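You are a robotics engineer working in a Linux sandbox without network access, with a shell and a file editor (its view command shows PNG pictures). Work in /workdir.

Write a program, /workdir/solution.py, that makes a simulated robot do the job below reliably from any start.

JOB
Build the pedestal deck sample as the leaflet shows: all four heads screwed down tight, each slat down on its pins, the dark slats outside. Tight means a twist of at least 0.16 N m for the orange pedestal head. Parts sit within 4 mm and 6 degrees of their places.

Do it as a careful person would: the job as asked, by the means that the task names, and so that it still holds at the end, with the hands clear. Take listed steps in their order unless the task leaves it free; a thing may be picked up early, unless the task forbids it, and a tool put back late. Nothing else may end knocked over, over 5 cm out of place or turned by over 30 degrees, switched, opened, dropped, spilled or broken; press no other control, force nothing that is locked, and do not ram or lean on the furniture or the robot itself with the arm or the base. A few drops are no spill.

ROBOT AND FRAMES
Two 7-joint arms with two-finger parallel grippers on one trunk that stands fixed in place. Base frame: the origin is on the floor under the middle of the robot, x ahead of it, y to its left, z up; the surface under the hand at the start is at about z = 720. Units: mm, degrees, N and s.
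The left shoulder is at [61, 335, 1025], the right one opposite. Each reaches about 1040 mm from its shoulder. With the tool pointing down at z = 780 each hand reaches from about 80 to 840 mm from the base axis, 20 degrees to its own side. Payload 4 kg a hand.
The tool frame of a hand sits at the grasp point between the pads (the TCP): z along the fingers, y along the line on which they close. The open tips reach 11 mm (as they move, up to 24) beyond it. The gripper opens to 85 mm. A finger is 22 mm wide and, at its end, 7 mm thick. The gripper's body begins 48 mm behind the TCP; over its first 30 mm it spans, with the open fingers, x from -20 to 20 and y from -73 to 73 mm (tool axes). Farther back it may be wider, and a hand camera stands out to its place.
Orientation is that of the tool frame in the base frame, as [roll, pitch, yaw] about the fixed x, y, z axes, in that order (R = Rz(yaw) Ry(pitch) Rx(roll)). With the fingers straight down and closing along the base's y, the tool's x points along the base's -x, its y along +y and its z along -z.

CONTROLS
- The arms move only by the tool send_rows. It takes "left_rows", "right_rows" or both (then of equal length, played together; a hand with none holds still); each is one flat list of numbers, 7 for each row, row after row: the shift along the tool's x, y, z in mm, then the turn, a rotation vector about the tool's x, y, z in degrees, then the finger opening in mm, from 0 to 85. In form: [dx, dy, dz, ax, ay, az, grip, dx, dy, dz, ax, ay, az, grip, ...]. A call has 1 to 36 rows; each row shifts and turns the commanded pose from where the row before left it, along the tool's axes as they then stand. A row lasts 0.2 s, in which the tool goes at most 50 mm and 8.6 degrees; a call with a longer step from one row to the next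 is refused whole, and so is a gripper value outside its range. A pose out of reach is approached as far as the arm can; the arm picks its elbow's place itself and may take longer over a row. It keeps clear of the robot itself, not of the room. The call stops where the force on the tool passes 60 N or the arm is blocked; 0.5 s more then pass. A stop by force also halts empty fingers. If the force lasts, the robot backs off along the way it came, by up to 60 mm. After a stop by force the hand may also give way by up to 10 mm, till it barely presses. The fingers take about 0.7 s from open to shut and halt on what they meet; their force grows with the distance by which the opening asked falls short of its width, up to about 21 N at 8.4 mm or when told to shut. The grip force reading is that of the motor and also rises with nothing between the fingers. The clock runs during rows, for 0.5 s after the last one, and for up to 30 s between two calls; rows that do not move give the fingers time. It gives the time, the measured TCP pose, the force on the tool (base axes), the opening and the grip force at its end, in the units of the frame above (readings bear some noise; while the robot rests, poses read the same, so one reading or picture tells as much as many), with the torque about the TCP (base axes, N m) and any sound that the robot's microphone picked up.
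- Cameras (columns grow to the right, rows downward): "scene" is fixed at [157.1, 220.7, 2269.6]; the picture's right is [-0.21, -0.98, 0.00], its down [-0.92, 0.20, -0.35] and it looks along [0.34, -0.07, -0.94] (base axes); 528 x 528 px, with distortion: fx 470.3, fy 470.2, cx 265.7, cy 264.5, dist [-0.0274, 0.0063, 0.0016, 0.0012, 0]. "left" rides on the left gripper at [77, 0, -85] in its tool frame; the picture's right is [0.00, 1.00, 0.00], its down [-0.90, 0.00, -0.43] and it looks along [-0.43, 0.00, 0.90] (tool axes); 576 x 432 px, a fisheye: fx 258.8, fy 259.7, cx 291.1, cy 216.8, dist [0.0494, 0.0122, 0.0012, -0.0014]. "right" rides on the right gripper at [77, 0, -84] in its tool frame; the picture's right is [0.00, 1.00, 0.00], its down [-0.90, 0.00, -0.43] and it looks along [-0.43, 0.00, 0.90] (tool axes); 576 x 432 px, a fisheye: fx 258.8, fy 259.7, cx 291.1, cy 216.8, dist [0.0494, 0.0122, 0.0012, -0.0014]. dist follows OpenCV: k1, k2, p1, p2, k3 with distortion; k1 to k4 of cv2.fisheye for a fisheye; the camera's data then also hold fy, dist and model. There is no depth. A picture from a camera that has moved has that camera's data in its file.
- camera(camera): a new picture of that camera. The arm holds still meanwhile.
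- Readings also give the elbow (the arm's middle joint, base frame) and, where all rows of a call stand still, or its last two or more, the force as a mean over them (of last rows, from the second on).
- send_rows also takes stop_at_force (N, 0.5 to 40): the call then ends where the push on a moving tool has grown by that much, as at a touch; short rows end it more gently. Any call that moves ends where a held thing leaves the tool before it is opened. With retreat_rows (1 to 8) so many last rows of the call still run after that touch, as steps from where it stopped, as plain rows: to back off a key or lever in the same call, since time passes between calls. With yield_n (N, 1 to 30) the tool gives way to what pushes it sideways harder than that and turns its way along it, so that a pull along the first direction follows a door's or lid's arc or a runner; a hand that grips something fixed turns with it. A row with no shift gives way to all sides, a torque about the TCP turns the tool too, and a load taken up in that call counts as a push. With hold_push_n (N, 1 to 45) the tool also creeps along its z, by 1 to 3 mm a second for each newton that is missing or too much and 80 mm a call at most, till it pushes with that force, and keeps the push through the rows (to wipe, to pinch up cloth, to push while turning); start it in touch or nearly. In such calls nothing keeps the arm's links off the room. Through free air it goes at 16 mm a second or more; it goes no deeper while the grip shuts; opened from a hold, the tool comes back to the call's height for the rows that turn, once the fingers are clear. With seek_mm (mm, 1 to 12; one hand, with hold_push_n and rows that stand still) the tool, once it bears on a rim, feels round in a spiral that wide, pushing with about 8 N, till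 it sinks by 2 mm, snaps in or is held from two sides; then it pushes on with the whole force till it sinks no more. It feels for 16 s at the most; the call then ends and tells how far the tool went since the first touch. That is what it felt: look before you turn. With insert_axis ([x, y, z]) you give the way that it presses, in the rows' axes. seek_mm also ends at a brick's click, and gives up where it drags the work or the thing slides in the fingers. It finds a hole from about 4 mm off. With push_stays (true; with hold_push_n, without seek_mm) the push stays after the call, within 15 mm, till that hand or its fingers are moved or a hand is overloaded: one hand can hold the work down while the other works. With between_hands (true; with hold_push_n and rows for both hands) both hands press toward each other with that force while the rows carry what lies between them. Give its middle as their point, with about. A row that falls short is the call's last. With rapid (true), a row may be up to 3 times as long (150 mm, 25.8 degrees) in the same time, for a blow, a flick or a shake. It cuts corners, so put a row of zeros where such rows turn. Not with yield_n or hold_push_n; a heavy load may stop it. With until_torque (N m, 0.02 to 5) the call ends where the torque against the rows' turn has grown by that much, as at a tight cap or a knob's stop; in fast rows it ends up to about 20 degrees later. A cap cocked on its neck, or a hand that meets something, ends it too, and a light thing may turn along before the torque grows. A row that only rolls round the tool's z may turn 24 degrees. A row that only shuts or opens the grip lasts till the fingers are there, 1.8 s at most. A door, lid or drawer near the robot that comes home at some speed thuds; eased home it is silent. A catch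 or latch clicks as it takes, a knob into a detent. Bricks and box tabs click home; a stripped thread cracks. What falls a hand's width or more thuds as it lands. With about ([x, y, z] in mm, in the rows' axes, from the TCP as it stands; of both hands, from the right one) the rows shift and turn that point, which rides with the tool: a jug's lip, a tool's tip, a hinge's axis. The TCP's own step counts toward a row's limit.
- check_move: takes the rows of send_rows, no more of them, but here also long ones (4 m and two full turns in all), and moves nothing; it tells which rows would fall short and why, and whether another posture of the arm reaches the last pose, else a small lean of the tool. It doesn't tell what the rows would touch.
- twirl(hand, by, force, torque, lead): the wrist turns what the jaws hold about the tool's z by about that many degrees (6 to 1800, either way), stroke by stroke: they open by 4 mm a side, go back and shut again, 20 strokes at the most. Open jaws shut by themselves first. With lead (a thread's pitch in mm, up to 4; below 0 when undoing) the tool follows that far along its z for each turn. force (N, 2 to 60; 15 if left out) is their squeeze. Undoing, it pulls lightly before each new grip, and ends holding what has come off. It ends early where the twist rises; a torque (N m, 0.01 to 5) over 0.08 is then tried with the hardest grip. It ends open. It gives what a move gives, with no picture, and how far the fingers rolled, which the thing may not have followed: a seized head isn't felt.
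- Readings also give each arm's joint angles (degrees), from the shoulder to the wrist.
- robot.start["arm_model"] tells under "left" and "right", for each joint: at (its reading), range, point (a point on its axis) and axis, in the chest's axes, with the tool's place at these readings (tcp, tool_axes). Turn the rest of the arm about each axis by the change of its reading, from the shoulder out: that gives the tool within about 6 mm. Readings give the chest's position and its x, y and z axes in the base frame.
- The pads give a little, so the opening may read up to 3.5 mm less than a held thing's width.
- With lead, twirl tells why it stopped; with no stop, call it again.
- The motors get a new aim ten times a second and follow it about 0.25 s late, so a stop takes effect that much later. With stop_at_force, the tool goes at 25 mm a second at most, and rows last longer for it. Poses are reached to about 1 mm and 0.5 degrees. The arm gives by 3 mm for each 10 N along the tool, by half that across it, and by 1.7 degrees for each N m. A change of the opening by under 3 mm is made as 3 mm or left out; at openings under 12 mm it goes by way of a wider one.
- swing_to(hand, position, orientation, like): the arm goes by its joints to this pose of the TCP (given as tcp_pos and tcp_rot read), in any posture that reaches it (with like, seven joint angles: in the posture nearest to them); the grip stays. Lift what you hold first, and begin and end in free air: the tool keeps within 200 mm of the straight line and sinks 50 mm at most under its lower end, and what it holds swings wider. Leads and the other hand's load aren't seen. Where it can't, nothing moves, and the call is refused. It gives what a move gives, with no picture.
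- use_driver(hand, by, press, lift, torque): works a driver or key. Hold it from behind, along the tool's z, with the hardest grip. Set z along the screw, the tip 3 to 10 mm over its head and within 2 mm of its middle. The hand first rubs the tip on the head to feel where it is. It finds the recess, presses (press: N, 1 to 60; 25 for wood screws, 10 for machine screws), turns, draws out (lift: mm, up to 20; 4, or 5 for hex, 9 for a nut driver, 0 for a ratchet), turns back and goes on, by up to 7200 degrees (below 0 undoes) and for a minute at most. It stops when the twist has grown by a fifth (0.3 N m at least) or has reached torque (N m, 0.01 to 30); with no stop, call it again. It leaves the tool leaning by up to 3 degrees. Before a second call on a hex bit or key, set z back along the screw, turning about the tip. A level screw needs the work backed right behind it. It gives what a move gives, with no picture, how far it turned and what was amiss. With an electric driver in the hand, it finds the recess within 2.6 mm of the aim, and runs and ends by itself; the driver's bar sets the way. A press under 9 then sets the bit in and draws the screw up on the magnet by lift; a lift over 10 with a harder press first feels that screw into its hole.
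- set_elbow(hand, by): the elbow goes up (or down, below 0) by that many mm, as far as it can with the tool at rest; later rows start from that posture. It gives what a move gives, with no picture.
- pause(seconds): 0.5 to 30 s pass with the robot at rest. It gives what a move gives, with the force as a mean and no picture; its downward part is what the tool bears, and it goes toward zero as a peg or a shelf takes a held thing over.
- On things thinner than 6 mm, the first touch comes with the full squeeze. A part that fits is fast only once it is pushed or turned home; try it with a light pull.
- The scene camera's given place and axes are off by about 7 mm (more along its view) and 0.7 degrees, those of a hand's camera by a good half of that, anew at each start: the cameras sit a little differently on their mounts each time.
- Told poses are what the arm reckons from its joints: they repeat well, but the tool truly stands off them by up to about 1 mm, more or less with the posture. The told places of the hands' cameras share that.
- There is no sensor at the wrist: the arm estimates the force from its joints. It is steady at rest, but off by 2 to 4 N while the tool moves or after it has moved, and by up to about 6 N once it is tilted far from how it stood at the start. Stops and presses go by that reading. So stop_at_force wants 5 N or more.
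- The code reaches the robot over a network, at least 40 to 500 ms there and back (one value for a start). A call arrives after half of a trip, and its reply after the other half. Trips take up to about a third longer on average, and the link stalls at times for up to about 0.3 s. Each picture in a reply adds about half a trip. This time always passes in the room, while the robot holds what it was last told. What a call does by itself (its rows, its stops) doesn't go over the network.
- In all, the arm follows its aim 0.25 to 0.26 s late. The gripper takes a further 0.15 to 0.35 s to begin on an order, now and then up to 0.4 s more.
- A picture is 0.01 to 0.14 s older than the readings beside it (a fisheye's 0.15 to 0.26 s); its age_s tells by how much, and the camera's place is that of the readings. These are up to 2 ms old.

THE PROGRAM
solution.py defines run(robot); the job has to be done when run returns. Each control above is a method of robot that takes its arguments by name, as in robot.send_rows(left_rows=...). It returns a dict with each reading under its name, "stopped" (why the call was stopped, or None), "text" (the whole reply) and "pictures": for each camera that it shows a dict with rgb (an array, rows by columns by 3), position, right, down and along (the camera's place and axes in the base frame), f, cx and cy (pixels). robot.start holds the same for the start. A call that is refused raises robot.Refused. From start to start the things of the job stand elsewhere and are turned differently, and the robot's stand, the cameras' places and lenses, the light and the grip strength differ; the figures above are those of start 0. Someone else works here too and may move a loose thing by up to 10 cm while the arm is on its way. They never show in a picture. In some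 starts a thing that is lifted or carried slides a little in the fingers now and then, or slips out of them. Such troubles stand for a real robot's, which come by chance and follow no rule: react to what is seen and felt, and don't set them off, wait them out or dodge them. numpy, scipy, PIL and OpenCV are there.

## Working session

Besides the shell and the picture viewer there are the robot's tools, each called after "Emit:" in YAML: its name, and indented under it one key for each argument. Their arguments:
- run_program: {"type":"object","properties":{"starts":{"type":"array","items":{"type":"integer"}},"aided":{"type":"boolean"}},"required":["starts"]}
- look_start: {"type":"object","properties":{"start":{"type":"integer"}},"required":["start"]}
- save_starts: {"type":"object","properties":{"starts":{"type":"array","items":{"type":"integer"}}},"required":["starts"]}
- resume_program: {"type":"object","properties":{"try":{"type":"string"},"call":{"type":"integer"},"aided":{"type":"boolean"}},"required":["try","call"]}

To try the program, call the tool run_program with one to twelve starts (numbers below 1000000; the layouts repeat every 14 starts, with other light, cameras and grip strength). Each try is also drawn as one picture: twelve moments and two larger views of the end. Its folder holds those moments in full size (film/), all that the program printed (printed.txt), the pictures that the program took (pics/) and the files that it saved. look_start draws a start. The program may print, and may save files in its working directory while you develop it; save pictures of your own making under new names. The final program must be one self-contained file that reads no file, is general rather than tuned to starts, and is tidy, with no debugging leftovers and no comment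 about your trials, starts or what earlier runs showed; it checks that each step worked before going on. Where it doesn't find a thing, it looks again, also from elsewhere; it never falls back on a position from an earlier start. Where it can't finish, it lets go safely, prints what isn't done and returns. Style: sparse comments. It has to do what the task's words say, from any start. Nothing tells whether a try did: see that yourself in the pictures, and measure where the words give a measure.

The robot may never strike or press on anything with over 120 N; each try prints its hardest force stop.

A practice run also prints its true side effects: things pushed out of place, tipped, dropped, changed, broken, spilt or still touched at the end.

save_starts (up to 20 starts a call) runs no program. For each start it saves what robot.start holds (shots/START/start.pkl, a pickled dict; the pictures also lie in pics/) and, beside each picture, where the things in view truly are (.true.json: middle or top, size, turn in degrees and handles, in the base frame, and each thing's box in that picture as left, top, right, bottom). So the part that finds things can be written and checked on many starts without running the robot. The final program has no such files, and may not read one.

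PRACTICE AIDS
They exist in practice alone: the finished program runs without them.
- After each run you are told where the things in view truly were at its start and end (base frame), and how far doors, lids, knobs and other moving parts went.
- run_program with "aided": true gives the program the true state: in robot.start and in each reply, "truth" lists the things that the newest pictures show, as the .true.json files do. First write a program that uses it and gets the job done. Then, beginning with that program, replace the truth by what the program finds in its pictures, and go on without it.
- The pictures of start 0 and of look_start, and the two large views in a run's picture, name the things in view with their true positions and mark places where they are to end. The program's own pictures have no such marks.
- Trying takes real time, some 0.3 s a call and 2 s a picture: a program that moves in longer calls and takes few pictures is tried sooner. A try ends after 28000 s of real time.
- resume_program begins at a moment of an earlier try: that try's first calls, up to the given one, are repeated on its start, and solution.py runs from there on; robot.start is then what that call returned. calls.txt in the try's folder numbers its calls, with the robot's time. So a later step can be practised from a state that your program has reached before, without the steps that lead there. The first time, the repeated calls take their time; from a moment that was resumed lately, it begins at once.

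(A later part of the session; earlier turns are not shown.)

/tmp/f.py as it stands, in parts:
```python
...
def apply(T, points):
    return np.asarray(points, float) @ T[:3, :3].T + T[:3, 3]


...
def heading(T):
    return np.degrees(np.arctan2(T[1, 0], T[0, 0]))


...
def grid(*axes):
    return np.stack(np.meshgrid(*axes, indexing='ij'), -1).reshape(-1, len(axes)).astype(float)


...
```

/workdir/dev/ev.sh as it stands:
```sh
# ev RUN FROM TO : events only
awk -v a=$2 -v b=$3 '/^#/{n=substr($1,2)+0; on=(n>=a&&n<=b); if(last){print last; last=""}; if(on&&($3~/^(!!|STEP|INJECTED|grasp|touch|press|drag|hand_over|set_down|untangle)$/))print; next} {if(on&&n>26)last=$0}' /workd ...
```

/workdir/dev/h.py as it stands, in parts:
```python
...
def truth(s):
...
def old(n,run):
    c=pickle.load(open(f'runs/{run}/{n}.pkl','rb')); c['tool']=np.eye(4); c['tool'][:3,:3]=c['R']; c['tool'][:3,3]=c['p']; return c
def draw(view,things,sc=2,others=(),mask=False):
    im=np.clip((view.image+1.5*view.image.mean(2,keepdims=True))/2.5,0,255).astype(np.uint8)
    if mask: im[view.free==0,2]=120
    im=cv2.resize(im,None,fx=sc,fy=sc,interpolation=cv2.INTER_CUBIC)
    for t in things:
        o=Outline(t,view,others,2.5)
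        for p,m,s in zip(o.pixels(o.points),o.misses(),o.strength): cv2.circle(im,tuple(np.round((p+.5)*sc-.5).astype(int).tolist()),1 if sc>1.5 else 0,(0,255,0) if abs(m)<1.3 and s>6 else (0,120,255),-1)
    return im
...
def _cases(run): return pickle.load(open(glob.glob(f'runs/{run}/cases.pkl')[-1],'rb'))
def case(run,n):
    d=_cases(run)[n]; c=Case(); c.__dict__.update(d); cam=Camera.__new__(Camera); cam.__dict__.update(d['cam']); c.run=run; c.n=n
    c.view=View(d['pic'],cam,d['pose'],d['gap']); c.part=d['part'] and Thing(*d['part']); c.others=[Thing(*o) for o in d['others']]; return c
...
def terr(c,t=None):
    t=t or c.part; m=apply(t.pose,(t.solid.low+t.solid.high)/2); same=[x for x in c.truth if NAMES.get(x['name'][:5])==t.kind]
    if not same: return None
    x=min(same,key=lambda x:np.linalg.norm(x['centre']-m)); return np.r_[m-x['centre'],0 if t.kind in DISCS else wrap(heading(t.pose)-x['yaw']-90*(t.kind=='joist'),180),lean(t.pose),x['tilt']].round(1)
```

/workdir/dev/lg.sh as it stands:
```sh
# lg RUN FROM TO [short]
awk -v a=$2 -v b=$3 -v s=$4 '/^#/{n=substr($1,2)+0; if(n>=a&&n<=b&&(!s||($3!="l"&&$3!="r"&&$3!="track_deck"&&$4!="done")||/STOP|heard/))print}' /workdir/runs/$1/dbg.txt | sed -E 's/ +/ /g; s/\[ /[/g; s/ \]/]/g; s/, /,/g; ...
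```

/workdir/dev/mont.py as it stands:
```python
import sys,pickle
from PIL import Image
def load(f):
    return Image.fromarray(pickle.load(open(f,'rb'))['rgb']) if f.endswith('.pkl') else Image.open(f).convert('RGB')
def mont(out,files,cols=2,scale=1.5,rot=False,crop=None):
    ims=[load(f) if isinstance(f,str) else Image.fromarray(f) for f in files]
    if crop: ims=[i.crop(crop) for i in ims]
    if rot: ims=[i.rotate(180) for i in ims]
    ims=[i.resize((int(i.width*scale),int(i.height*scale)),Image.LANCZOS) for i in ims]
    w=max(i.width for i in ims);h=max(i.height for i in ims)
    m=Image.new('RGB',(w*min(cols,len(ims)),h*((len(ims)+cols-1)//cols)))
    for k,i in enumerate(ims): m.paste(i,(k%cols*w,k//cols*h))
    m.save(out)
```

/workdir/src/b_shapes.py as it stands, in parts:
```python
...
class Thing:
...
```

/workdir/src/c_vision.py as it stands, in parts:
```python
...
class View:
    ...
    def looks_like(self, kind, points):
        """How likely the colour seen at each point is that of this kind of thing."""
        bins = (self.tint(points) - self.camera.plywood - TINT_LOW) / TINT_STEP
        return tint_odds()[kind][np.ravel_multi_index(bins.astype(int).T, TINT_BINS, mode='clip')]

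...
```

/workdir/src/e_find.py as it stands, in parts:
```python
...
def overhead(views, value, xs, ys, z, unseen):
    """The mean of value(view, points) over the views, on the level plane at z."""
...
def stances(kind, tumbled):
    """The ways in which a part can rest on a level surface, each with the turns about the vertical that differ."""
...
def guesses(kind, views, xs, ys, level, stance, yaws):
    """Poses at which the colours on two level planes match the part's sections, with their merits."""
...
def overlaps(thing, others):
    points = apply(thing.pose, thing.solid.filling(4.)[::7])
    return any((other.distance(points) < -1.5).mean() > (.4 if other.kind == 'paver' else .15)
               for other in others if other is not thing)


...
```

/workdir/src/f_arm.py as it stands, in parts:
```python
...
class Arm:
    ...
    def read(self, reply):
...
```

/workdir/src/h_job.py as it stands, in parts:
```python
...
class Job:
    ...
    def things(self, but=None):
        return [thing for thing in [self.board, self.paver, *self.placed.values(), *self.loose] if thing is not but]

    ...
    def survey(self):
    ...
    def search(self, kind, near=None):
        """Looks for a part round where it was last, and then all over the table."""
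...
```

View /tmp/m.png

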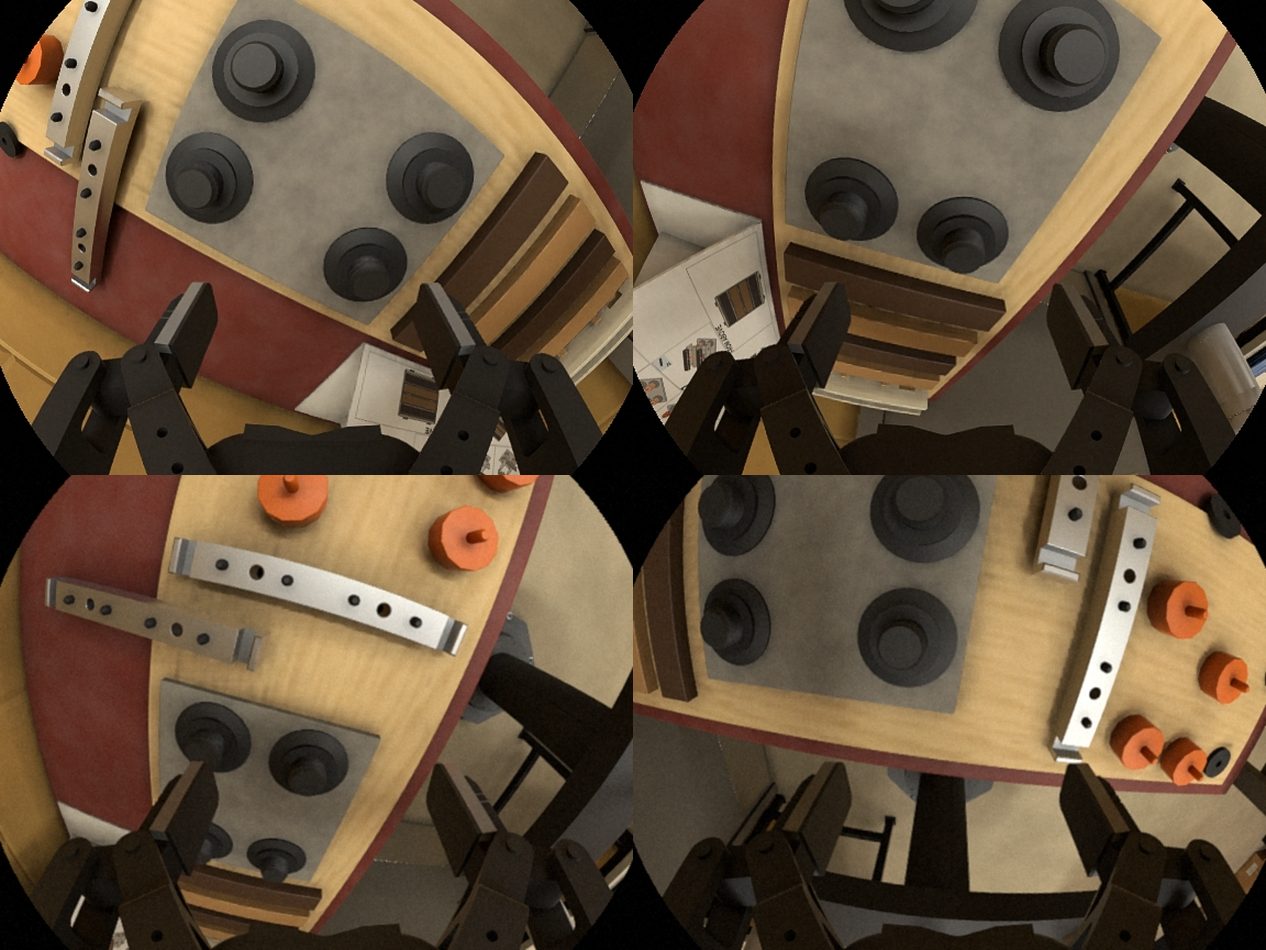

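```bash
cd /workdir; export OMP_NUM_THREADS=1 OPENBLAS_NUM_THREADS=1; cat > dev/sv.py <<'EOF'
# survey bench helper: replays the survey of a run with the current source
exec(open('dev/h.py').read())
class End(BaseException): pass
class Rep:
    class Refused(Exception): pass
    def __init__(s,run): s.f=open(f'runs/{run}/rec.pkl','rb'); s.start=pickle.load(s.f)[2]; s.truth={}
    def __getattr__(s,n):
        def f(**k):
            m,_,o=pickle.load(s.f)
            if m!=n: raise End
            if n=='camera':
                tr=o.get('truth') or []
                for t in (tr['things'] if isinstance(tr,dict) else tr): s.truth[tuple(t['centre'])]=t
            return o
        return f
def surveyed(run,stock=False):
    r=Rep(run); job=Job(r); keep=[]; old=Job.take_stock
    def ts(s,views,kind,*a):
        keep[:]=views
        if stock: old(s,views,kind,*a)
    Job.take_stock=ts
    try: job.survey()
    finally: Job.take_stock=old
    return job,keep,list(r.truth.values())
EOF
cat > /tmp/t.py <<'EOF'
exec(open('dev/sv.py').read())
job,V,tr=surveyed('021_start82',True)
xs,ys=np.arange(450,1040,1.25),np.arange(-200,120,1.25)
ims=[]
o=overhead(V,lambda v,at:v.looks_like('joist',at),xs,ys,757,.3); ims.append(np.dstack([o*255]*3).astype(np.uint8))
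o=overhead(V,lambda v,at:1-v.looks_like('board',at)-v.looks_like('table',at),xs,ys,757,.3); ims.append(np.dstack([o*255]*3).astype(np.uint8))
o=overhead(V,View.darkness,xs,ys,762,0); ims.append(np.dstack([(128-o*80).clip(0,255)]*3).astype(np.uint8))
mont('/tmp/m.png',ims,3,1.5)
table = apply(job.board.pose, grid((-215, 370), (-640, 630), (-2, 190)))
low, high = table.min(0), table.max(0)
xs, ys = (np.arange(a, b, 2.5) for a, b in zip(low[:2], high[:2]))
g=sorted(guesses('joist',V,xs,ys,731,*next(stances('joist',False))),key=lambda g:-g[0])
for m,p in g[:30]: print(round(m,2),p[:3,3],round(heading(p)),overlaps(Thing('joist',p),job.things()))
EOF
python3 /tmp/t.py
```

```text
0.64 [672.9  -68.58 731.  ] 0 True
0.62 [650.4  -68.58 731.  ] 0 True
0.53 [592.9  201.42 731.  ] 90 False
0.51 [595.4  153.92 731.  ] 90 False
0.47 [780.4  203.92 731.  ] 90 False
0.47 [837.9  591.42 731.  ] 90 False
0.47 [835.4  473.92 731.  ] 90 False
0.46 [687.9  151.42 731.  ] 0 False
0.46 [687.9  201.42 731.  ] 90 False
0.46 [780.4  151.42 731.  ] 90 False
0.43 [835.4  528.92 731.  ] 90 False
0.43 [737.9  186.42 731.  ] 54 False
0.42 [637.9  181.42 731.  ] 126 False
0.42 [817.9  -11.08 731.  ] 177 False
0.41 [927.9  488.92 731.  ] 171 False
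0.4 [557.9  798.92 731.  ] 0 False
0.39 [927.9  533.92 731.  ] 168 False
0.39 [930.4  508.92 731.  ] 6 False
0.38 [1025.4   423.92  731.  ] 90 False
0.34 [930.4  373.92 731.  ] 171 False
0.33 [902.9  366.42 731.  ] 141 False
0.33 [955.4  388.92 731.  ] 33 False
0.33 [1025.4   488.92  731.  ] 90 False
0.33 [695.4   78.92 731.  ] 105 False
0.33 [967.9  506.42 731.  ] 45 False
0.32 [925.4  448.92 731.  ] 87 False
0.31 [687.9  296.42 731.  ] 0 False
0.31 [780.4   81.42 731.  ] 90 False
0.3 [497.9  706.42 731.  ] 90 False
0.3 [927.9  608.92 731.  ] 171 False
```

View /tmp/m.png

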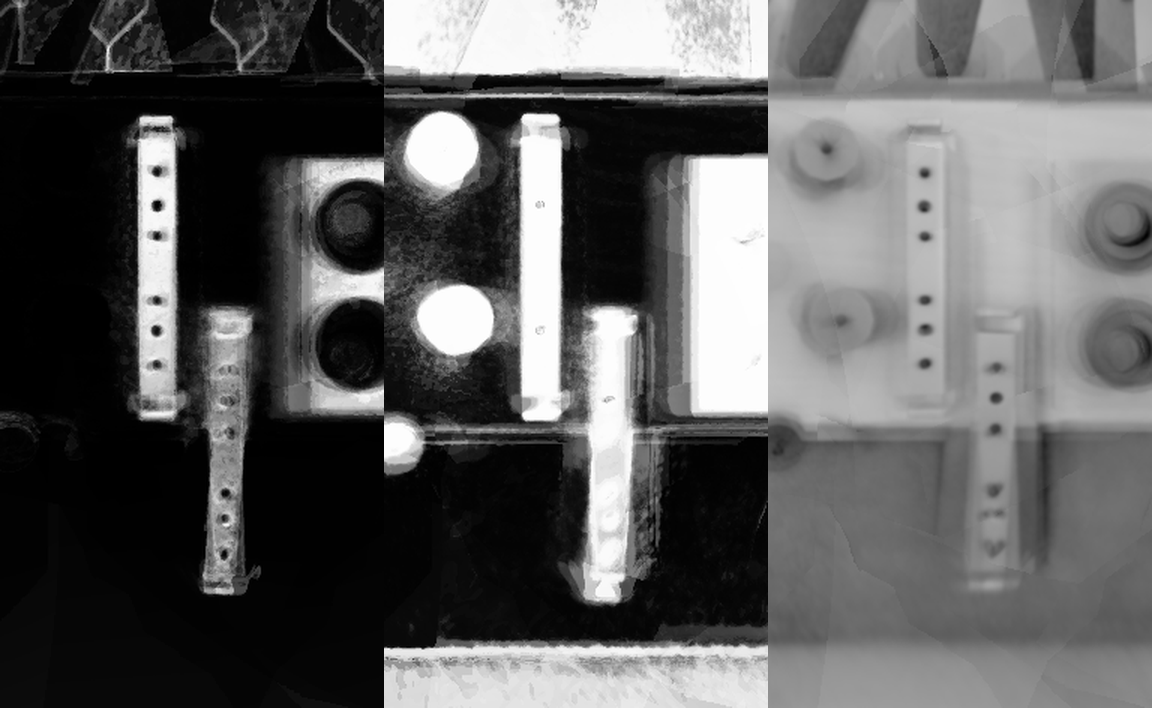

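```bash
cd /workdir; sh dev/ev.sh 021_start80 27 2000 | awk '/STEP \(.rim/{f=1} f' | head -70
```

```text
#415 STEP ('rim',114.0,0)
#420 grasp left True gap 12.0 of 12 tilt 8
#422 INJECTED rim [699. 550. 875.]
#422 !! travel a rim left the fingers
 rim at [693.1 579.3 772.7] yaw 158.2 lean 1.0 | err [2.1 -0.7 -1.3] yaw 0.2 tilt 0
#433 grasp left True gap 12.0 of 12 tilt 1
#435 INJECTED rim [709. 469. 883.]
#435 !! travel a rim left the fingers
 rim at [980.2 638.6 721.6] yaw 88.9 lean 136.9 | err [275.2 144.6 -32.4] yaw -89.1 tilt 30
#441 !! drag a rim is out of reach
 rim at [670.3 733.1 754.] yaw 0.0 lean 0.6 | err [1.3 0.1 0.] yaw 0.0 tilt 0
 rim at [670.3 733.1 754.] yaw 0.0 lean 0.6 | err [1.3 0.1 0.] yaw 0.0 tilt 0
#474 grasp left True gap 12.0 of 12 tilt 15
#484 STEP ('rim',-114.0,0)
 rim at [708.5 495.5 757.7] yaw 177.3 lean 28.1 | err [3.5 1.5 3.7] yaw -0.7 tilt 30
#511 grasp left True gap 12.0 of 12 tilt 29
#513 INJECTED rim [658. 390. 898.]
#513 !! travel a rim left the fingers
 rim at [680.6 444.2 756.2] yaw 163.1 lean 89.0 | err [0.6 -0.8 -0.8] yaw 0.1 tilt 90
#524 grasp left True gap 46.8 of 47 tilt 1
#526 INJECTED rim [660. 192. 866.]
#526 !! travel a rim left the fingers
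 rim at [653.5 220.2 764.1] yaw 179.0 lean 36.4 | err [0.5 0.2 -1.9] yaw -0.0 tilt 37
#536 drag done
#536 !! fit_part a rim lies awkwardly
 rim at [653.4 211.3 753.5] yaw -179.9 lean 77.3 | err [0.4 -0.7 0.5] yaw 0.1 tilt 82
#547 drag done
#547 !! fit_part a rim lies awkwardly
 rim at [631.9 192. 748.6] yaw -179.9 lean 87.7 | err [0.9 0. -1.4] yaw 0.1 tilt 90
#558 drag done
#558 !! fit_part a rim lies awkwardly
 rim at [624.6 185.6 748.4] yaw -179.8 lean 90.0 | err [0.6 -0.4 -1.6] yaw 0.2 tilt 90
#569 drag done
#569 !! fit_part a rim lies awkwardly
 rim at [633. 177.8 749.] yaw -179.7 lean 89.9 | err [1. -0.2 -1.] yaw 0.3 tilt 90
#580 drag done
#580 !! fit_part a rim lies awkwardly
 rim at [642.6 182.4 749.7] yaw -179.8 lean 88.9 | err [0.6 -0.6 -0.3] yaw 0.2 tilt 90
#591 drag done
#591 !! fit_part a rim lies awkwardly
 rim at [634.3 186.2 749.2] yaw -179.8 lean 88.9 | err [0.3 -0.8 -0.8] yaw 0.2 tilt 90
#602 drag done
#602 !! fit_part a rim lies awkwardly
 rim at [633.9 195.4 749.] yaw 176.2 lean 89.5 | err [0.9 -0.6 -1.] yaw 0.2 tilt 90
#613 drag done
#613 !! fit_part a rim lies awkwardly
 rim at [636.9 184.3 749.4] yaw 179.2 lean 86.8 | err [0.9 -0.7 -0.6] yaw 0.2 tilt 90
#624 drag done
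#624 !! fit_part a rim lies awkwardly
 rim at [641.8 173.6 749.] yaw 178.8 lean 88.9 | err [0.8 -0.4 -1.] yaw -0.2 tilt 90
#635 drag done
#635 !! fit_part a rim lies awkwardly
 rim at [641.3 183.6 748.4] yaw 179.4 lean 88.3 | err [0.3 -0.4 -1.6] yaw 0.4 tilt 90
#646 drag done
#646 !! fit_part a rim lies awkwardly
 rim at [634.9 177.4 749.1] yaw 179.3 lean 89.7 | err [0.9 -0.6 -0.9] yaw 0.3 tilt 90
#657 drag done
#657 !! fit_part a rim lies awkwardly
 rim at [643.7 182.6 748.] yaw 179.0 lean 89.3 | err [0.7 -0.4 -2.] yaw 0.0 tilt 90
#668 drag done
#668 !! fit_part a rim lies awkwardly
 rim at [655.7 182.7 748.5] yaw 179.1 lean 89.6 | err [-0.3 -1.3 -1.5] yaw 0.1 tilt 90
#679 drag done
#679 !! fit_part a rim lies awkwardly
```

```bash
cd /workdir; sh dev/ev.sh 021_start73 27 2000 | awk '/STEP \(.rim/{f=1} f' | head -60
```

```text
#470 STEP ('rim',114.0,0)
#475 grasp left True gap 12.2 of 12 tilt 8
#477 INJECTED rim [709. 499. 874.]
#477 !! travel a rim left the fingers
 rim at [721.1 496.1 757.8] yaw 144.3 lean 88.2 | err [1.1 0.1 0.8] yaw 0.3 tilt 90
#488 grasp left True gap 47.4 of 47 tilt 2
#490 INJECTED rim [707. 381. 858.]
#490 !! travel a rim left the fingers
 rim at [687.9 379.9 757.6] yaw 142.6 lean 88.1 | err [0.9 0.9 0.6] yaw -0.4 tilt 90
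#501 grasp left True gap 47.4 of 47 tilt 2
#508 set_down done
#514 grasp right True gap 47.4 of 47 tilt 1
#520 grasp left True gap 12.2 of 12 tilt 45
#522 hand_over done
#545 !! fit_part a rim does not sit right
 rim at [668.5 733.6 754.4] yaw -0.4 lean 0.1 | err [-0.5 0.6 0.4] yaw -0.4 tilt 0
 rim at [793.1 229.5 785.5] yaw -93.9 lean 90.1 | err [0.1 0.5 0.5] yaw 0.1 tilt 91
#578 drag done
#578 !! fit_part a rim lies awkwardly
 rim at [790.4 249.9 775.7] yaw -95.0 lean 91.3 | err [0.4 0.9 0.7] yaw -0.0 tilt 93
 walnut at [675.5 390.5 740.8] yaw 6.2 lean 0.1 | err [2.5 1.5 -0.2] yaw 0.2 tilt 0
#584 !! drag a rim is out of reach
 rim at [790.6 250. 776.1] yaw -95.2 lean 91.0 | err [0.6 1. 1.1] yaw -0.2 tilt 93
#590 !! drag a rim is out of reach
 rim at [790.5 250.1 776.2] yaw -95.0 lean 90.8 | err [0.5 1.1 1.2] yaw -0.0 tilt 93
#596 !! drag a rim is out of reach
 rim at [790.5 250.1 776.1] yaw -95.1 lean 90.7 | err [0.5 1.1 1.1] yaw -0.1 tilt 93
#602 !! drag a rim is out of reach
 rim at [790.6 250.1 776.1] yaw -95.1 lean 91.1 | err [0.6 1.1 1.1] yaw -0.1 tilt 93
#608 !! drag a rim is out of reach
 rim at [790.7 250.3 775.7] yaw -95.1 lean 91.0 | err [0.7 1.3 0.7] yaw -0.1 tilt 93
#614 !! drag a rim is out of reach
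 rim at [790.6 249.8 775.9] yaw -95.2 lean 91.3 | err [0.6 0.8 0.9] yaw -0.2 tilt 93
#625 drag done
#625 !! fit_part a rim lies awkwardly
 walnut at [637.7 395.2 740.3] yaw 6.2 lean 0.1 | err [1.7 0.2 -0.7] yaw 0.2 tilt 0
#636 drag done
#636 !! fit_part a rim lies awkwardly
 walnut at [601.2 400.8 740.1] yaw 4.6 lean 0.1 | err [2.2 0.8 -0.9] yaw -0.4 tilt 0
#642 !! drag a rim is out of reach
 rim at [790.4 250.2 776.1] yaw -95.1 lean 90.6 | err [0.4 0.2 1.1] yaw -0.1 tilt 93
#648 !! drag a rim is out of reach
 rim at [790.3 250.2 776.1] yaw -94.9 lean 90.7 | err [0.3 0.2 1.1] yaw 0.1 tilt 93
#654 !! drag a rim is out of reach
 rim at [790.6 250.3 776.1] yaw -95.1 lean 91.2 | err [0.6 0.3 1.1] yaw -0.1 tilt 93
#660 !! drag a rim is out of reach
```

```bash
cd /workdir; sh dev/lg.sh 021_start73 514 552; export OMP_NUM_THREADS=1 OPENBLAS_NUM_THREADS=1; grep -n camera runs/021_start73/calls.txt | awk -F: '$1>515&&$1<556' | cut -c1-40
```

```text
#514 t1465 r 2 to [619.8 -55.1 754.4] err [-1.4 1.5 0.7] 0.4 gap 47.4 F [-0.9,0.6,-0.1] j [-4 64 56 -28] t -0.19
#514 t1465 grasp right True gap 47.4 of 47 tilt 1
#515 t1467 r 5 to [618.4 -53.6 771.1] err [-1.2 1.4 0.5] 0.0 gap 47.4 F [0.6,0.1,-0.6] j [-4 64 58 -28] t -0.3
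#515 t1467 pick done
#516 t1470 r 9 to [596.9 -102.3 852.8] err [-1.5 1.2 0.9] 0.2 gap 47.4 F [-1.7,-0.5,-0.9] j [-37 87 43 14] t -0.05
#517 t1470 measure_hold merit 0.78 moved [-0.4 -0.2 0.3] [-0. 0.2 0.]; rim at [626.6 -88.6 841.2] yaw -0.2 lean 44.9 | err [0.6 -0.6 0.2] yaw 0.8 tilt 45
#518 t1475 l 15 to [656.8 -38.7 891.4] err [0.7 -0.1 -0.6] 0.2 gap 28.5 F [0.4,-1.9,3.1] j [-49 64 48 -15] t -0.07
#519 t1478 l 10 to [656.7 -70.4 859.6] err [0.3 -0.3 -0.1] 0.2 gap 28.2 F [0.0,-1.2,2.5] j [-48 62 45 -15] t -0.07
#520 t1480 l 2 to [656.7 -70.4 859.6] err [0.1 -0.2 -0.2] 0.3 gap 12.2 F [-0.3,-0.8,2.3] j [-48 62 45 -15] t -0.18
#520 t1480 grasp left True gap 12.2 of 12 tilt 45
#521 t1482 r 2 to [596.5 -102. 853.] err [-1. 0.8 0.6] 0.2 gap 63.4 F [-1.0,-0.4,0.9] j [-37 87 43 14] t 0.04
#522 t1486 r 14 to [300. -369.9 1014.8] err [-0.3 -0.5 -0.1] 0.4 gap 63.4 F [0.5,0.7,0.4] j [-26 118 68 16] t -0.11
#522 t1486 hand_over done
#523 t1491 l 21 to [797.2 214.6 880.3] err [0.6 -0.4 -0.7] 0.4 gap 12.2 F [0.4,-1.0,1.3] j [-5 15 87 -98] t -0.09
#524 t1491 measure_hold merit 0.54 moved [0.9 2.1 -7.9] [-0. -1.9 -0.1]; rim at [800.5 185.4 846.1] yaw 88.0 lean 7.1 | err [1.5 2.4 -7.9] yaw -0.0 tilt 7
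#524 t1491 track_deck [687.6 187.6 730.6] -1.55
#525 t1494 l 3 to [797.4 215. 872.9] err [0.3 -0.1 -0.3] 0.3 gap 12.2 F [-0.5,-0.6,0.3] j [-6 18 85 -98] t -0.08
#526 t1494 measure_hold merit 0.55 moved [-0.2 0. 0.6] [-0. -0.1 -0.1]; rim at [800.3 185. 840.6] yaw 88.4 lean 6.8 | err [1.3 2. -7.4] yaw 0.4 tilt 7
#526 t1494 track_deck [687.8 187.4 730.4] -1.59
#527 t1497 l 2 to [797.8 214.8 872.1] err [-0. 0.1 0.3] 0.3 gap 12.2 F [-0.4,-1.1,0.2] j [-6 18 85 -98] t -0.04
#528 t1500 l 14 to [797.8 214.8 849.6] err [0.2 0.7 14.8] 0.6 gap 12.2 F [-0.5,-1.6,2.1] j [-6 19 84 -98] t 0.05 STOP row 9 force
#529 t1501 l 2 to [798. 215.5 874.4] err [-0.6 -1.1 -1.1] 0.7 gap 12.2 F [-1.8,-1.9,-0.6] j [-6 18 85 -98] t 0.22
#530 t1501 measure_hold merit 0.70 moved [-0.1 -0.3 0.7] [0. 0.2 -0.]; rim at [800. 184.1 842.2] yaw 88.5 lean 6.8 | err [1. 1.1 -6.8] yaw -0.5 tilt 7
#530 t1501 track_deck [687.8 187.1 730.3] -1.58
#531 t1505 l 2 to [798. 214.6 871.4] err [0.2 -1. -0.5] 0.5 gap 12.2 F [0.0,-1.2,1.2] j [-6 21 82 -98] t -0.02
#532 t1508 l 14 to [798. 214.6 848.9] err [0.3 -0.9 14.3] 0.3 gap 12.2 F [0.1,-1.0,3.1] j [-6 22 82 -98] t -0.13 STOP row 9 force
#533 t1509 l 2 to [798.3 213.7 873.2] err [-0.7 0.6 -0.7] 0.6 gap 12.2 F [-0.5,-1.8,-0.1] j [-6 20 83 -98] t 0.01
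#534 t1509 measure_hold merit 0.67 moved [0.6 1.4 -4.8] [-0. -0.9 0.]; rim at [801.2 185. 836.7] yaw 89.0 lean 7.2 | err [1.2 2. -11.3] yaw -0.0 tilt 7
#534 t1509 track_deck [687.8 187.2 730.3] -1.56
#535 t1512 l 2 to [797.7 214.1 875.8] err [-0.1 0.2 0.] 0.3 gap 12.2 F [-0.5,-1.2,0.3] j [-6 20 84 -98] t -0.03
#536 t1512 measure_hold merit 0.61 moved [1.5 9.3 -12.8] [0.1 -11.7 -0.3]; rim at [802.7 189.3 827.] yaw 90.2 lean 13.5 | err [2.7 6.3 -24.] yaw 1.2 tilt 7
#536 t1512 track_deck [687.9 187.1 730.2] -1.54
#537 t1515 l 3 to [798.1 218.8 882.9] err [0.2 0.4 0.3] 0.3 gap 12.2 F [-0.8,-1.3,2.3] j [-12 19 84 -93] t 0.05
#538 t1515 measure_hold merit 0.68 moved [-0.5 -0.6 0.7] [0.1 0.9 -0.2]; rim at [801.4 184.5 841.1] yaw 88.7 lean 6.1 | err [2.4 1.5 -23.9] yaw 0.7 tilt 15
#538 t1515 track_deck [687.8 187.1 730.4] -1.61
#539 t1518 l 2 to [798.5 217.9 883.] err [-0.2 0.2 -0.5] 0.0 gap 12.2 F [-1.0,-1.4,1.5] j [-12 19 85 -93] t 0.06
#540 t1522 l 14 to [797.3 218. 860.5] err [-0.9 -0.3 0.7] 0.0 gap 12.2 F [-0.5,-1.0,1.4] j [-12 24 80 -93] t 0.02
#541 t1524 l 2 to [797.3 218. 860.5] err [-0.9 -0.3 0.5] 0.0 gap 28.2 F [-0.5,-0.9,2.2] j [-12 24 80 -93] t 0.02
#542 t1525 l 3 to [800.2 217.6 861.] err [-0.8 -0.5 0.4] 0.3 gap 28.2 F [-0.7,-0.6,1.7] j [-12 28 76 -92] t -0.03
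#543 t1527 l 4 to [792.4 217.7 916.] err [-0.5 0.4 0.9] 0.1 gap 28.2 F [-0.5,-0.5,1.7] j [-12 25 82 -93] t 0.01
#543 t1527 insert done
#544 t1529 l 3 to [733.4 218.6 916.9] err [-0.2 -0.1 0.1] 0.2 gap 28.2 F [-0.5,-1.0,1.5] j [-13 52 68 -93] t -0.1
#545 t1529 track_deck [688.3 186.8 730.4] -1.69
#545 t1529 inspect [inf inf] merit 0.00 moved [-0.1 -0.4 -2.5] [-4.3 0.3 0.1]; rim at [800.8 183.7 814.7] yaw 88.9 lean 4.3 | err [7.8 -45.3 29.7] yaw 2.9 tilt 91
#545 t1529 !! fit_part a rim does not sit right
#546 t1537 l 27 to [758.3 158.4 947.6] err [0.3 0.1 0.8] 0.3 gap 85.1 F [-0.3,0.1,1.0] j [-38 26 88 88] t -0.06
#548 t1542 l 14 to [766.9 190.4 947.7] err [-0.1 -0.1 1.] 0.2 gap 85.1 F [-0.7,-0.2,2.2] j [-28 30 84 -7] t -0.04
#550 t1547 l 14 to [771.2 223.3 947.6] err [-0.2 0.6 1.2] 0.2 gap 85.1 F [-0.8,-0.1,2.4] j [-16 27 86 -101] t -0.05
#551 t1547 find_deck [688.3 187.3 730.2] -1.45
#551 t1547 take_stock 
#552 t1583 l 23 to [678.8 210.4 910.2] err [-0.5 0.4 0.7] 0.1 gap 85.1 F [-0.3,0.4,0.1] j [-30 34 98 43] t -0.06
517:517 1470.2 s camera
524:524 1491.4 s camera
526:526 1494.5 s camera
530:530 1501.7 s camera
534:534 1509.5 s camera
536:536 1512.4 s camera
538:538 1515.4 s camera
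545:545 1529.7 s camera
547:547 1538.0 s camera
549:549 1542.7 s camera
551:551 1547.3 s camera
553:553 1583.8 s camera
555:555 1588.6 s camera
```

```bash
cd /workdir; export OMP_NUM_THREADS=1 OPENBLAS_NUM_THREADS=1; time python3 dev/rp.py 021_start73; cat > /tmp/t.py <<'EOF'
exec(open('dev/h.py').read())
ims=[]
for n in (524,530,538,545):
    c=case('021_start73',n); ims.append(draw(c.view,[c.part],2,[])); print(n,terr(c))
    for t in c.truth:
        if t['name'][:5] in('alumi','pedes'): print('   ',t['name'][:5],t['centre'],t['yaw'],t['tilt'])
mont('/tmp/m.png',ims,2,.62)
EOF
python3 /tmp/t.py
```

```text
021_start73 167
524 [ 0.7  1.1 -0.  -0.2  6.8  7. ]
    alumi [689.0, 254.0, 818.0] 89.0 44
    alumi [687.0, 101.0, 813.0] -91.0 0
530 [ 1.1  1.3 -7.5 -0.4  6.7  7. ]
    alumi [690.0, 247.0, 819.0] 97.0 44
    alumi [687.0, 101.0, 813.0] -91.0 0
538 [  2.9   1.8 -24.6   1.    6.1  15. ]
    alumi [691.0, 203.0, 759.0] -83.0 90
    alumi [687.0, 101.0, 813.0] -91.0 0
545 [  6.5 -45.2  33.5   2.7   6.   91. ]
    alumi [691.0, 203.0, 759.0] -82.0 90
    alumi [687.0, 101.0, 813.0] -91.0 0
real	8m4.708s
user	8m1.152s
sys	0m1.008s
```

View /tmp/m.png

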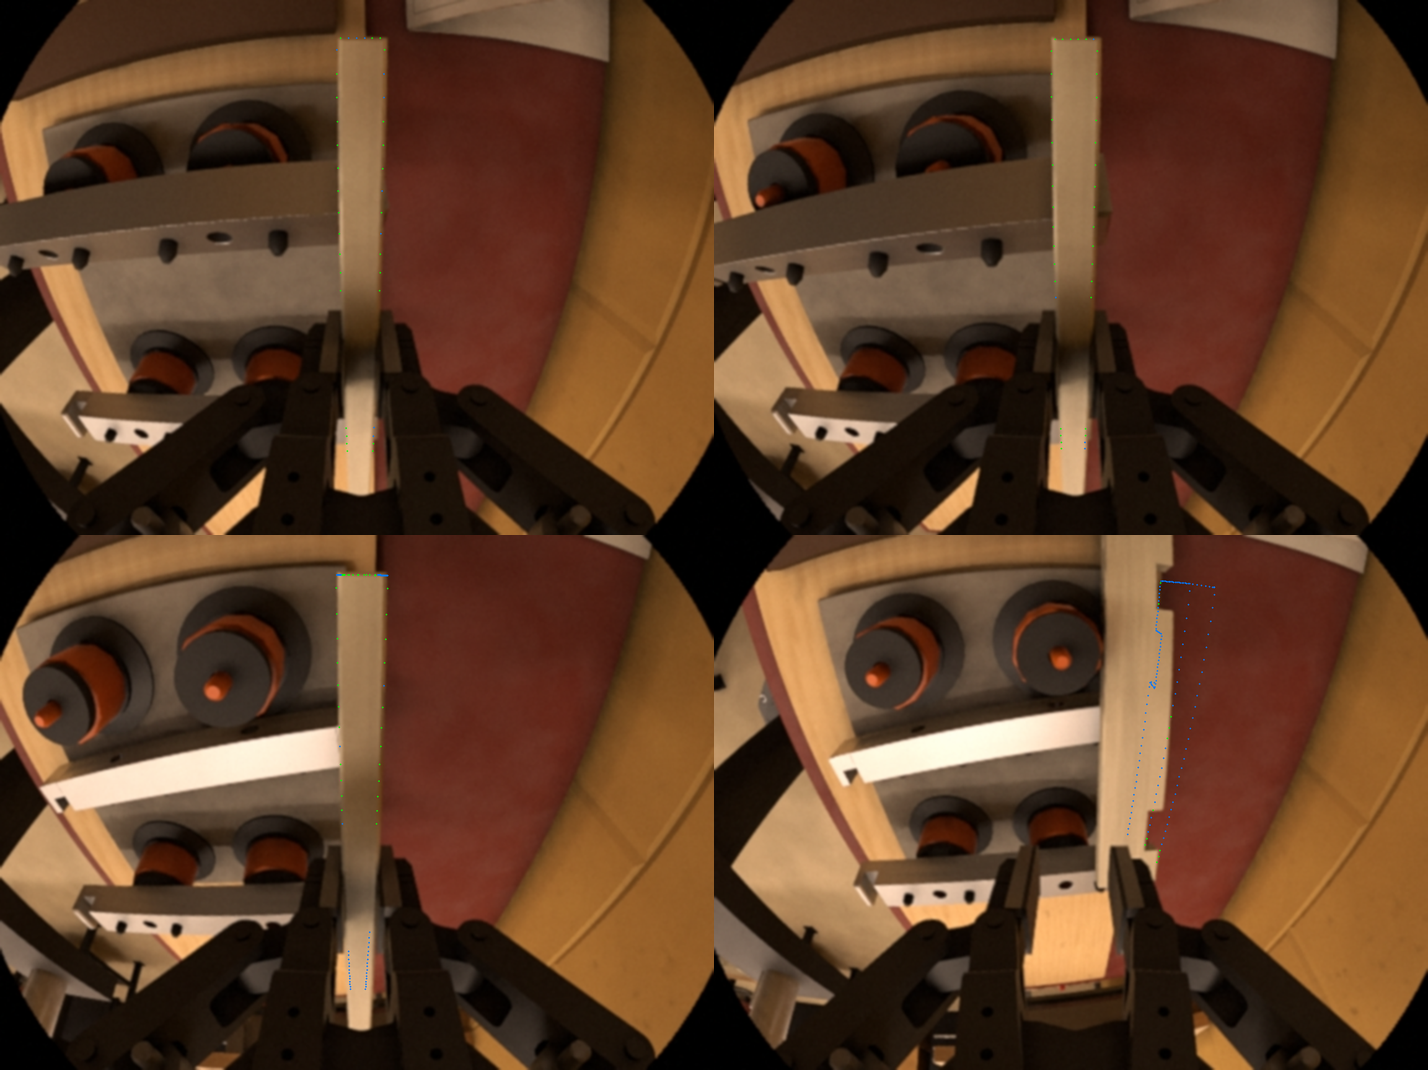

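```bash
cd /workdir; export OMP_NUM_THREADS=1 OPENBLAS_NUM_THREADS=1; cat > /tmp/t.py <<'EOF'
exec(open('dev/h.py').read())
import re
for n,d in _cases('021_start73').items():
    if 465<n<520: print(n,d['who'],[(t['centre'],t['tilt']) for t in d['truth'] if t['name'][:5]=='alumi'])
E=collections.defaultdict(list)
for p in sorted(glob.glob('runs/017*/dbg.txt')+glob.glob('runs/021*/dbg.txt')):
    for l in open(p):
        m=re.search(r'^#(\d+).*measure_hold merit ([\d.]+) moved \[(.*?)\] \[(.*?)\]; (\w+) at.*err \[(.*?)\]',l)
        if m:
            e=np.array(m[6].split(),float); mv=np.array(m[3].split(),float); E[m[5]].append(np.r_[float(m[2]),e])
            if np.abs(e).max()>3 or np.abs(mv).max()>4: print(p[5:16],m[1],m[5],'merit',m[2],'moved',mv,np.array(m[4].split(),float),'err',e)
for k,v in E.items():
    v=np.array(v); print(k,len(v),np.percentile(v[:,0],[1,10,50]),np.percentile(np.abs(v[:,1:]),[50,95,100],axis=0).T.round(1).tolist())
EOF
python3 /tmp/t.py; ls runs/*/cases.pkl | tr '\n' ' '
```

```text
470 inspect [([690.0, 272.0, 813.0], 0), ([687.0, 101.0, 813.0], 0)]
472 pick [([690.0, 272.0, 813.0], 0), ([687.0, 101.0, 813.0], 0)]
474 pick [([690.0, 272.0, 813.0], 0), ([687.0, 101.0, 813.0], 0)]
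479 look_from [([690.0, 272.0, 813.0], 0), ([687.0, 101.0, 813.0], 0)]
481 look_from [([690.0, 272.0, 813.0], 0), ([687.0, 101.0, 813.0], 0)]
483 look_from [([690.0, 272.0, 813.0], 0), ([687.0, 101.0, 813.0], 0)]
485 pick [([690.0, 272.0, 813.0], 0), ([687.0, 101.0, 813.0], 0)]
487 pick [([690.0, 272.0, 813.0], 0), ([687.0, 101.0, 813.0], 0)]
492 look_from [([690.0, 272.0, 813.0], 0), ([687.0, 101.0, 813.0], 0)]
494 look_from [([690.0, 272.0, 813.0], 0), ([687.0, 101.0, 813.0], 0)]
496 look_from [([690.0, 272.0, 813.0], 0), ([687.0, 101.0, 813.0], 0)]
498 pick [([690.0, 272.0, 813.0], 0), ([687.0, 101.0, 813.0], 0)]
500 pick [([690.0, 272.0, 813.0], 0), ([687.0, 101.0, 813.0], 0)]
504 set_down [([687.0, 268.0, 821.0], 7), ([687.0, 101.0, 813.0], 0)]
511 pick [([687.0, 268.0, 821.0], 7), ([687.0, 101.0, 813.0], 0)]
513 pick [([687.0, 268.0, 821.0], 7), ([687.0, 101.0, 813.0], 0)]
517 hand_over [([687.0, 268.0, 821.0], 7), ([687.0, 101.0, 813.0], 0)]
017_start0/ 84 head merit 0.84 moved [ -0.4  -0.  -10.6] [-0.1 -0.3 -0. ] err [ 0.7 -0.5  0.5]
017_start0/ 213 head merit 0.86 moved [  3.6   1.1 -12.4] [-0.1  0.8 -0. ] err [-0.1  0.1  0.5]
017_start13 497 walnut merit 0.74 moved [ 0.2 -0.8  3.6] [-0.1 -1.7 -0.1] err [ 0.9 -1.4  4.9]
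017_start13 517 walnut merit 0.79 moved [-0.2 -0.6  3.3] [ 0.1 -1.2  0.2] err [ 0.1 -1.5  4.1]
017_start13 537 walnut merit 0.79 moved [ 0.1 -0.6  3.2] [-0.1 -1.5  0. ] err [ 0.1 -0.8  3.8]
017_start13 539 walnut merit 0.85 moved [-0.4  1.1 -6.7] [0.1 1.5 0.2] err [-0.2 -0.6 -3.6]
017_start43 290 pad merit 0.68 moved [-1.6  1.  -4.4] [ 0.   4.1 -0. ] err [-1.4  1.2 -3.9]
017_start43 292 pad merit 0.75 moved [ 0.1 -0.1  0.7] [ 0.  -0.6  0. ] err [-0.6  0.9 -3.5]
017_start43 419 rim merit 0.82 moved [-0.  -1.1  0.8] [-0.   0.9 -0.3] err [ 0.1 -0.9  3.4]
017_start43 421 rim merit 0.81 moved [ 0.  -0.1  0.5] [-0.   0.6 -0. ] err [-0.1 -1.6  4.7]
017_start45 387 joist merit 0.93 moved [ 0.1 -0.   0. ] [-0.1 -0.2  0.2] err [-0.5  8.  -7.1]
017_start45 480 rim merit 0.83 moved [-0.2 -1.3 -0.2] [ 0.1  0.6 -0.2] err [ 0.  -1.3  4.1]
017_start45 544 walnut merit 0.92 moved [ 0.3 -1.   3.3] [-0.2  0.1 -0.1] err [ 0.4 -2.1  4.4]
017_start45 546 walnut merit 0.88 moved [ 0.7 -0.6  2. ] [-0.2  0.1 -0.1] err [ 1.2 -1.9  6.4]
017_start46 394 joist merit 0.61 moved [ 1.   0.  -3.5] [-0.  -2.7 -0.2] err [-0.  -0.7 -3.1]
017_start63 190 head merit 0.77 moved [  1.1   0.1 -11.1] [-0.1  1.  -0. ] err [ 0.3  0.6 -0.3]
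017_start64 151 head merit 0.68 moved [ 0.4 -0.9 -0.8] [ 0.   4.8 -0. ] err [-10.6  19.3   2. ]
017_start66 463 walnut merit 0.91 moved [ 0.  -0.8  4.2] [-0.1 -0.3 -0.1] err [ 0.3 -1.6  5.1]
017_start67 492 walnut merit 0.89 moved [ 0.5 -0.9  3.3] [-0.1 -1.  -0.3] err [ 1.5 -0.6  3.8]
021_start70 459 rim merit 0.65 moved [-0.4 -0.2 -6.4] [-0.1  0.3  2.4] err [ 0.1 -0.  -1.7]
021_start71 805 walnut merit 0.87 moved [ 0.1  0.5 -3. ] [-0.  -1.6 -0.2] err [ 0.2 -0.7 -3.5]
021_start73 364 pad merit 0.68 moved [-0.8  0.9 -3.3] [0.  4.3 0. ] err [-0.4  1.2 -3.5]
021_start73 366 pad merit 0.63 moved [-0.1  0.1 -1. ] [ 0.   5.7 -0. ] err [ 0.6  0.7 -3.1]
021_start73 524 rim merit 0.54 moved [ 0.9  2.1 -7.9] [-0.  -1.9 -0.1] err [ 1.5  2.4 -7.9]
021_start73 526 rim merit 0.55 moved [-0.2  0.   0.6] [-0.  -0.1 -0.1] err [ 1.3  2.  -7.4]
021_start73 530 rim merit 0.70 moved [-0.1 -0.3  0.7] [ 0.   0.2 -0. ] err [ 1.   1.1 -6.8]
021_start73 534 rim merit 0.67 moved [ 0.6  1.4 -4.8] [-0.  -0.9  0. ] err [  1.2   2.  -11.3]
021_start73 536 rim merit 0.61 moved [  1.5   9.3 -12.8] [  0.1 -11.7  -0.3] err [  2.7   6.3 -24. ]
021_start73 538 rim merit 0.68 moved [-0.5 -0.6  0.7] [ 0.1  0.9 -0.2] err [  2.4   1.5 -23.9]
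021_start74 563 rim merit 0.85 moved [-0.1  0.8  0.1] [ 0.1  1.6 -0.2] err [-0.  -0.2  4.2]
021_start74 567 rim merit 0.85 moved [-0.1 -0.2 -0.5] [ 0.  -0.1  0. ] err [-0.5  0.   4.1]
021_start75 442 joist merit 0.59 moved [-0.5 -0.1 -4.3] [ 0.  -2.4 -0.1] err [-0.9 -0.4 -3.6]
021_start75 460 joist merit 0.73 moved [ -0.4  -0.  -11.6] [-0.1  0.2  0. ] err [-0.2 -0.  -0.4]
021_start76 436 joist merit 0.60 moved [ 1.8  0.1 -3.4] [-0.  -3.   0.1] err [ 0.5  0.2 -3.9]
021_start76 438 joist merit 0.64 moved [ 0.3 -0.1  0.4] [ 0.  -0.2  0. ] err [ 1.4 -0.1 -3.7]
021_start79 633 walnut merit 0.85 moved [-0.2  0.3 -2.3] [ 0.1 -1.4 -0.2] err [-0.5 -0.6 -3.2]
021_start83 619 rim merit 0.85 moved [-0.1 -0.7 -0.5] [-0.   1.1 -0.1] err [-0.5 -0.7  3.5]
021_start83 680 rim merit 0.85 moved [-0.  -0.5 -0.8] [ 0.1 -1.9 -0.2] err [0.3 0.1 3.3]
head 132 [0.66 0.75 0.83] [[0.4, 0.9, 10.6], [0.4, 0.9, 19.3], [0.3, 1.0, 2.0]]
pad 231 [0.64 0.73 0.81] [[0.5, 1.3, 1.6], [0.4, 1.4, 2.0], [1.0, 2.2, 3.9]]
joist 63 [0.53 0.59 0.73] [[0.3, 1.2, 1.4], [0.3, 1.2, 8.0], [0.4, 3.5, 7.1]]
rim 93 [0.55 0.68 0.83] [[0.4, 1.2, 2.7], [0.5, 1.8, 6.3], [0.8, 7.0, 24.0]]
sand 44 [0.87 0.89 0.93] [[0.3, 0.7, 0.9], [0.4, 1.2, 1.5], [0.8, 1.8, 2.9]]
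walnut 79 [0.69 0.84 0.93] [[0.3, 1.0, 1.5], [0.4, 1.5, 2.1], [0.7, 4.1, 6.4]]
runs/010_start0/cases.pkl runs/010_start1/cases.pkl runs/010_start12/cases.pkl runs/010_start13/cases.pkl runs/012_start0/cases.pkl runs/012_start1/cases.pkl runs/012_start12/cases.pkl runs/012_start13/cases.pkl runs/013_start0/cases.pkl runs/014_start28/cases.pkl runs/014_start29/cases.pkl runs/014_start30/cases.pkl runs/014_start31/cases.pkl runs/014_start32/cases.pkl runs/014_start33/cases.pkl runs/014_start34/cases.pkl runs/014_start35/cases.pkl runs/014_start36/cases.pkl runs/014_start37/cases.pkl runs/014_start38/cases.pkl runs/014_start39/cases.pkl runs/015_start40/cases.pkl runs/015_start41/cases.pkl runs/015_start42/cases.pkl runs/015_start43/cases.pkl runs/015_start44/cases.pkl runs/015_start46/cases.pkl runs/015_start49/cases.pkl runs/015_start50/cases.pkl runs/016_start52/cases.pkl runs/016_start53/cases.pkl runs/016_start54/cases.pkl runs/016_start55/cases.pkl runs/016_start56/cases.pkl runs/016_start58/cases.pkl runs/016_start60/cases.pkl runs/016_start61/cases.pkl runs/016_start62/cases.pkl runs/016_start63/cases.pkl runs/017_start12/cases.pkl runs/017_start13/cases.pkl runs/017_start43/cases.pkl runs/017_start45/cases.pkl runs/017_start46/cases.pkl runs/017_start48/cases.pkl runs/017_start63/cases.pkl runs/017_start64/cases.pkl runs/017_start66/cases.pkl runs/017_start67/cases.pkl runs/021_start73/cases.pkl 
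```

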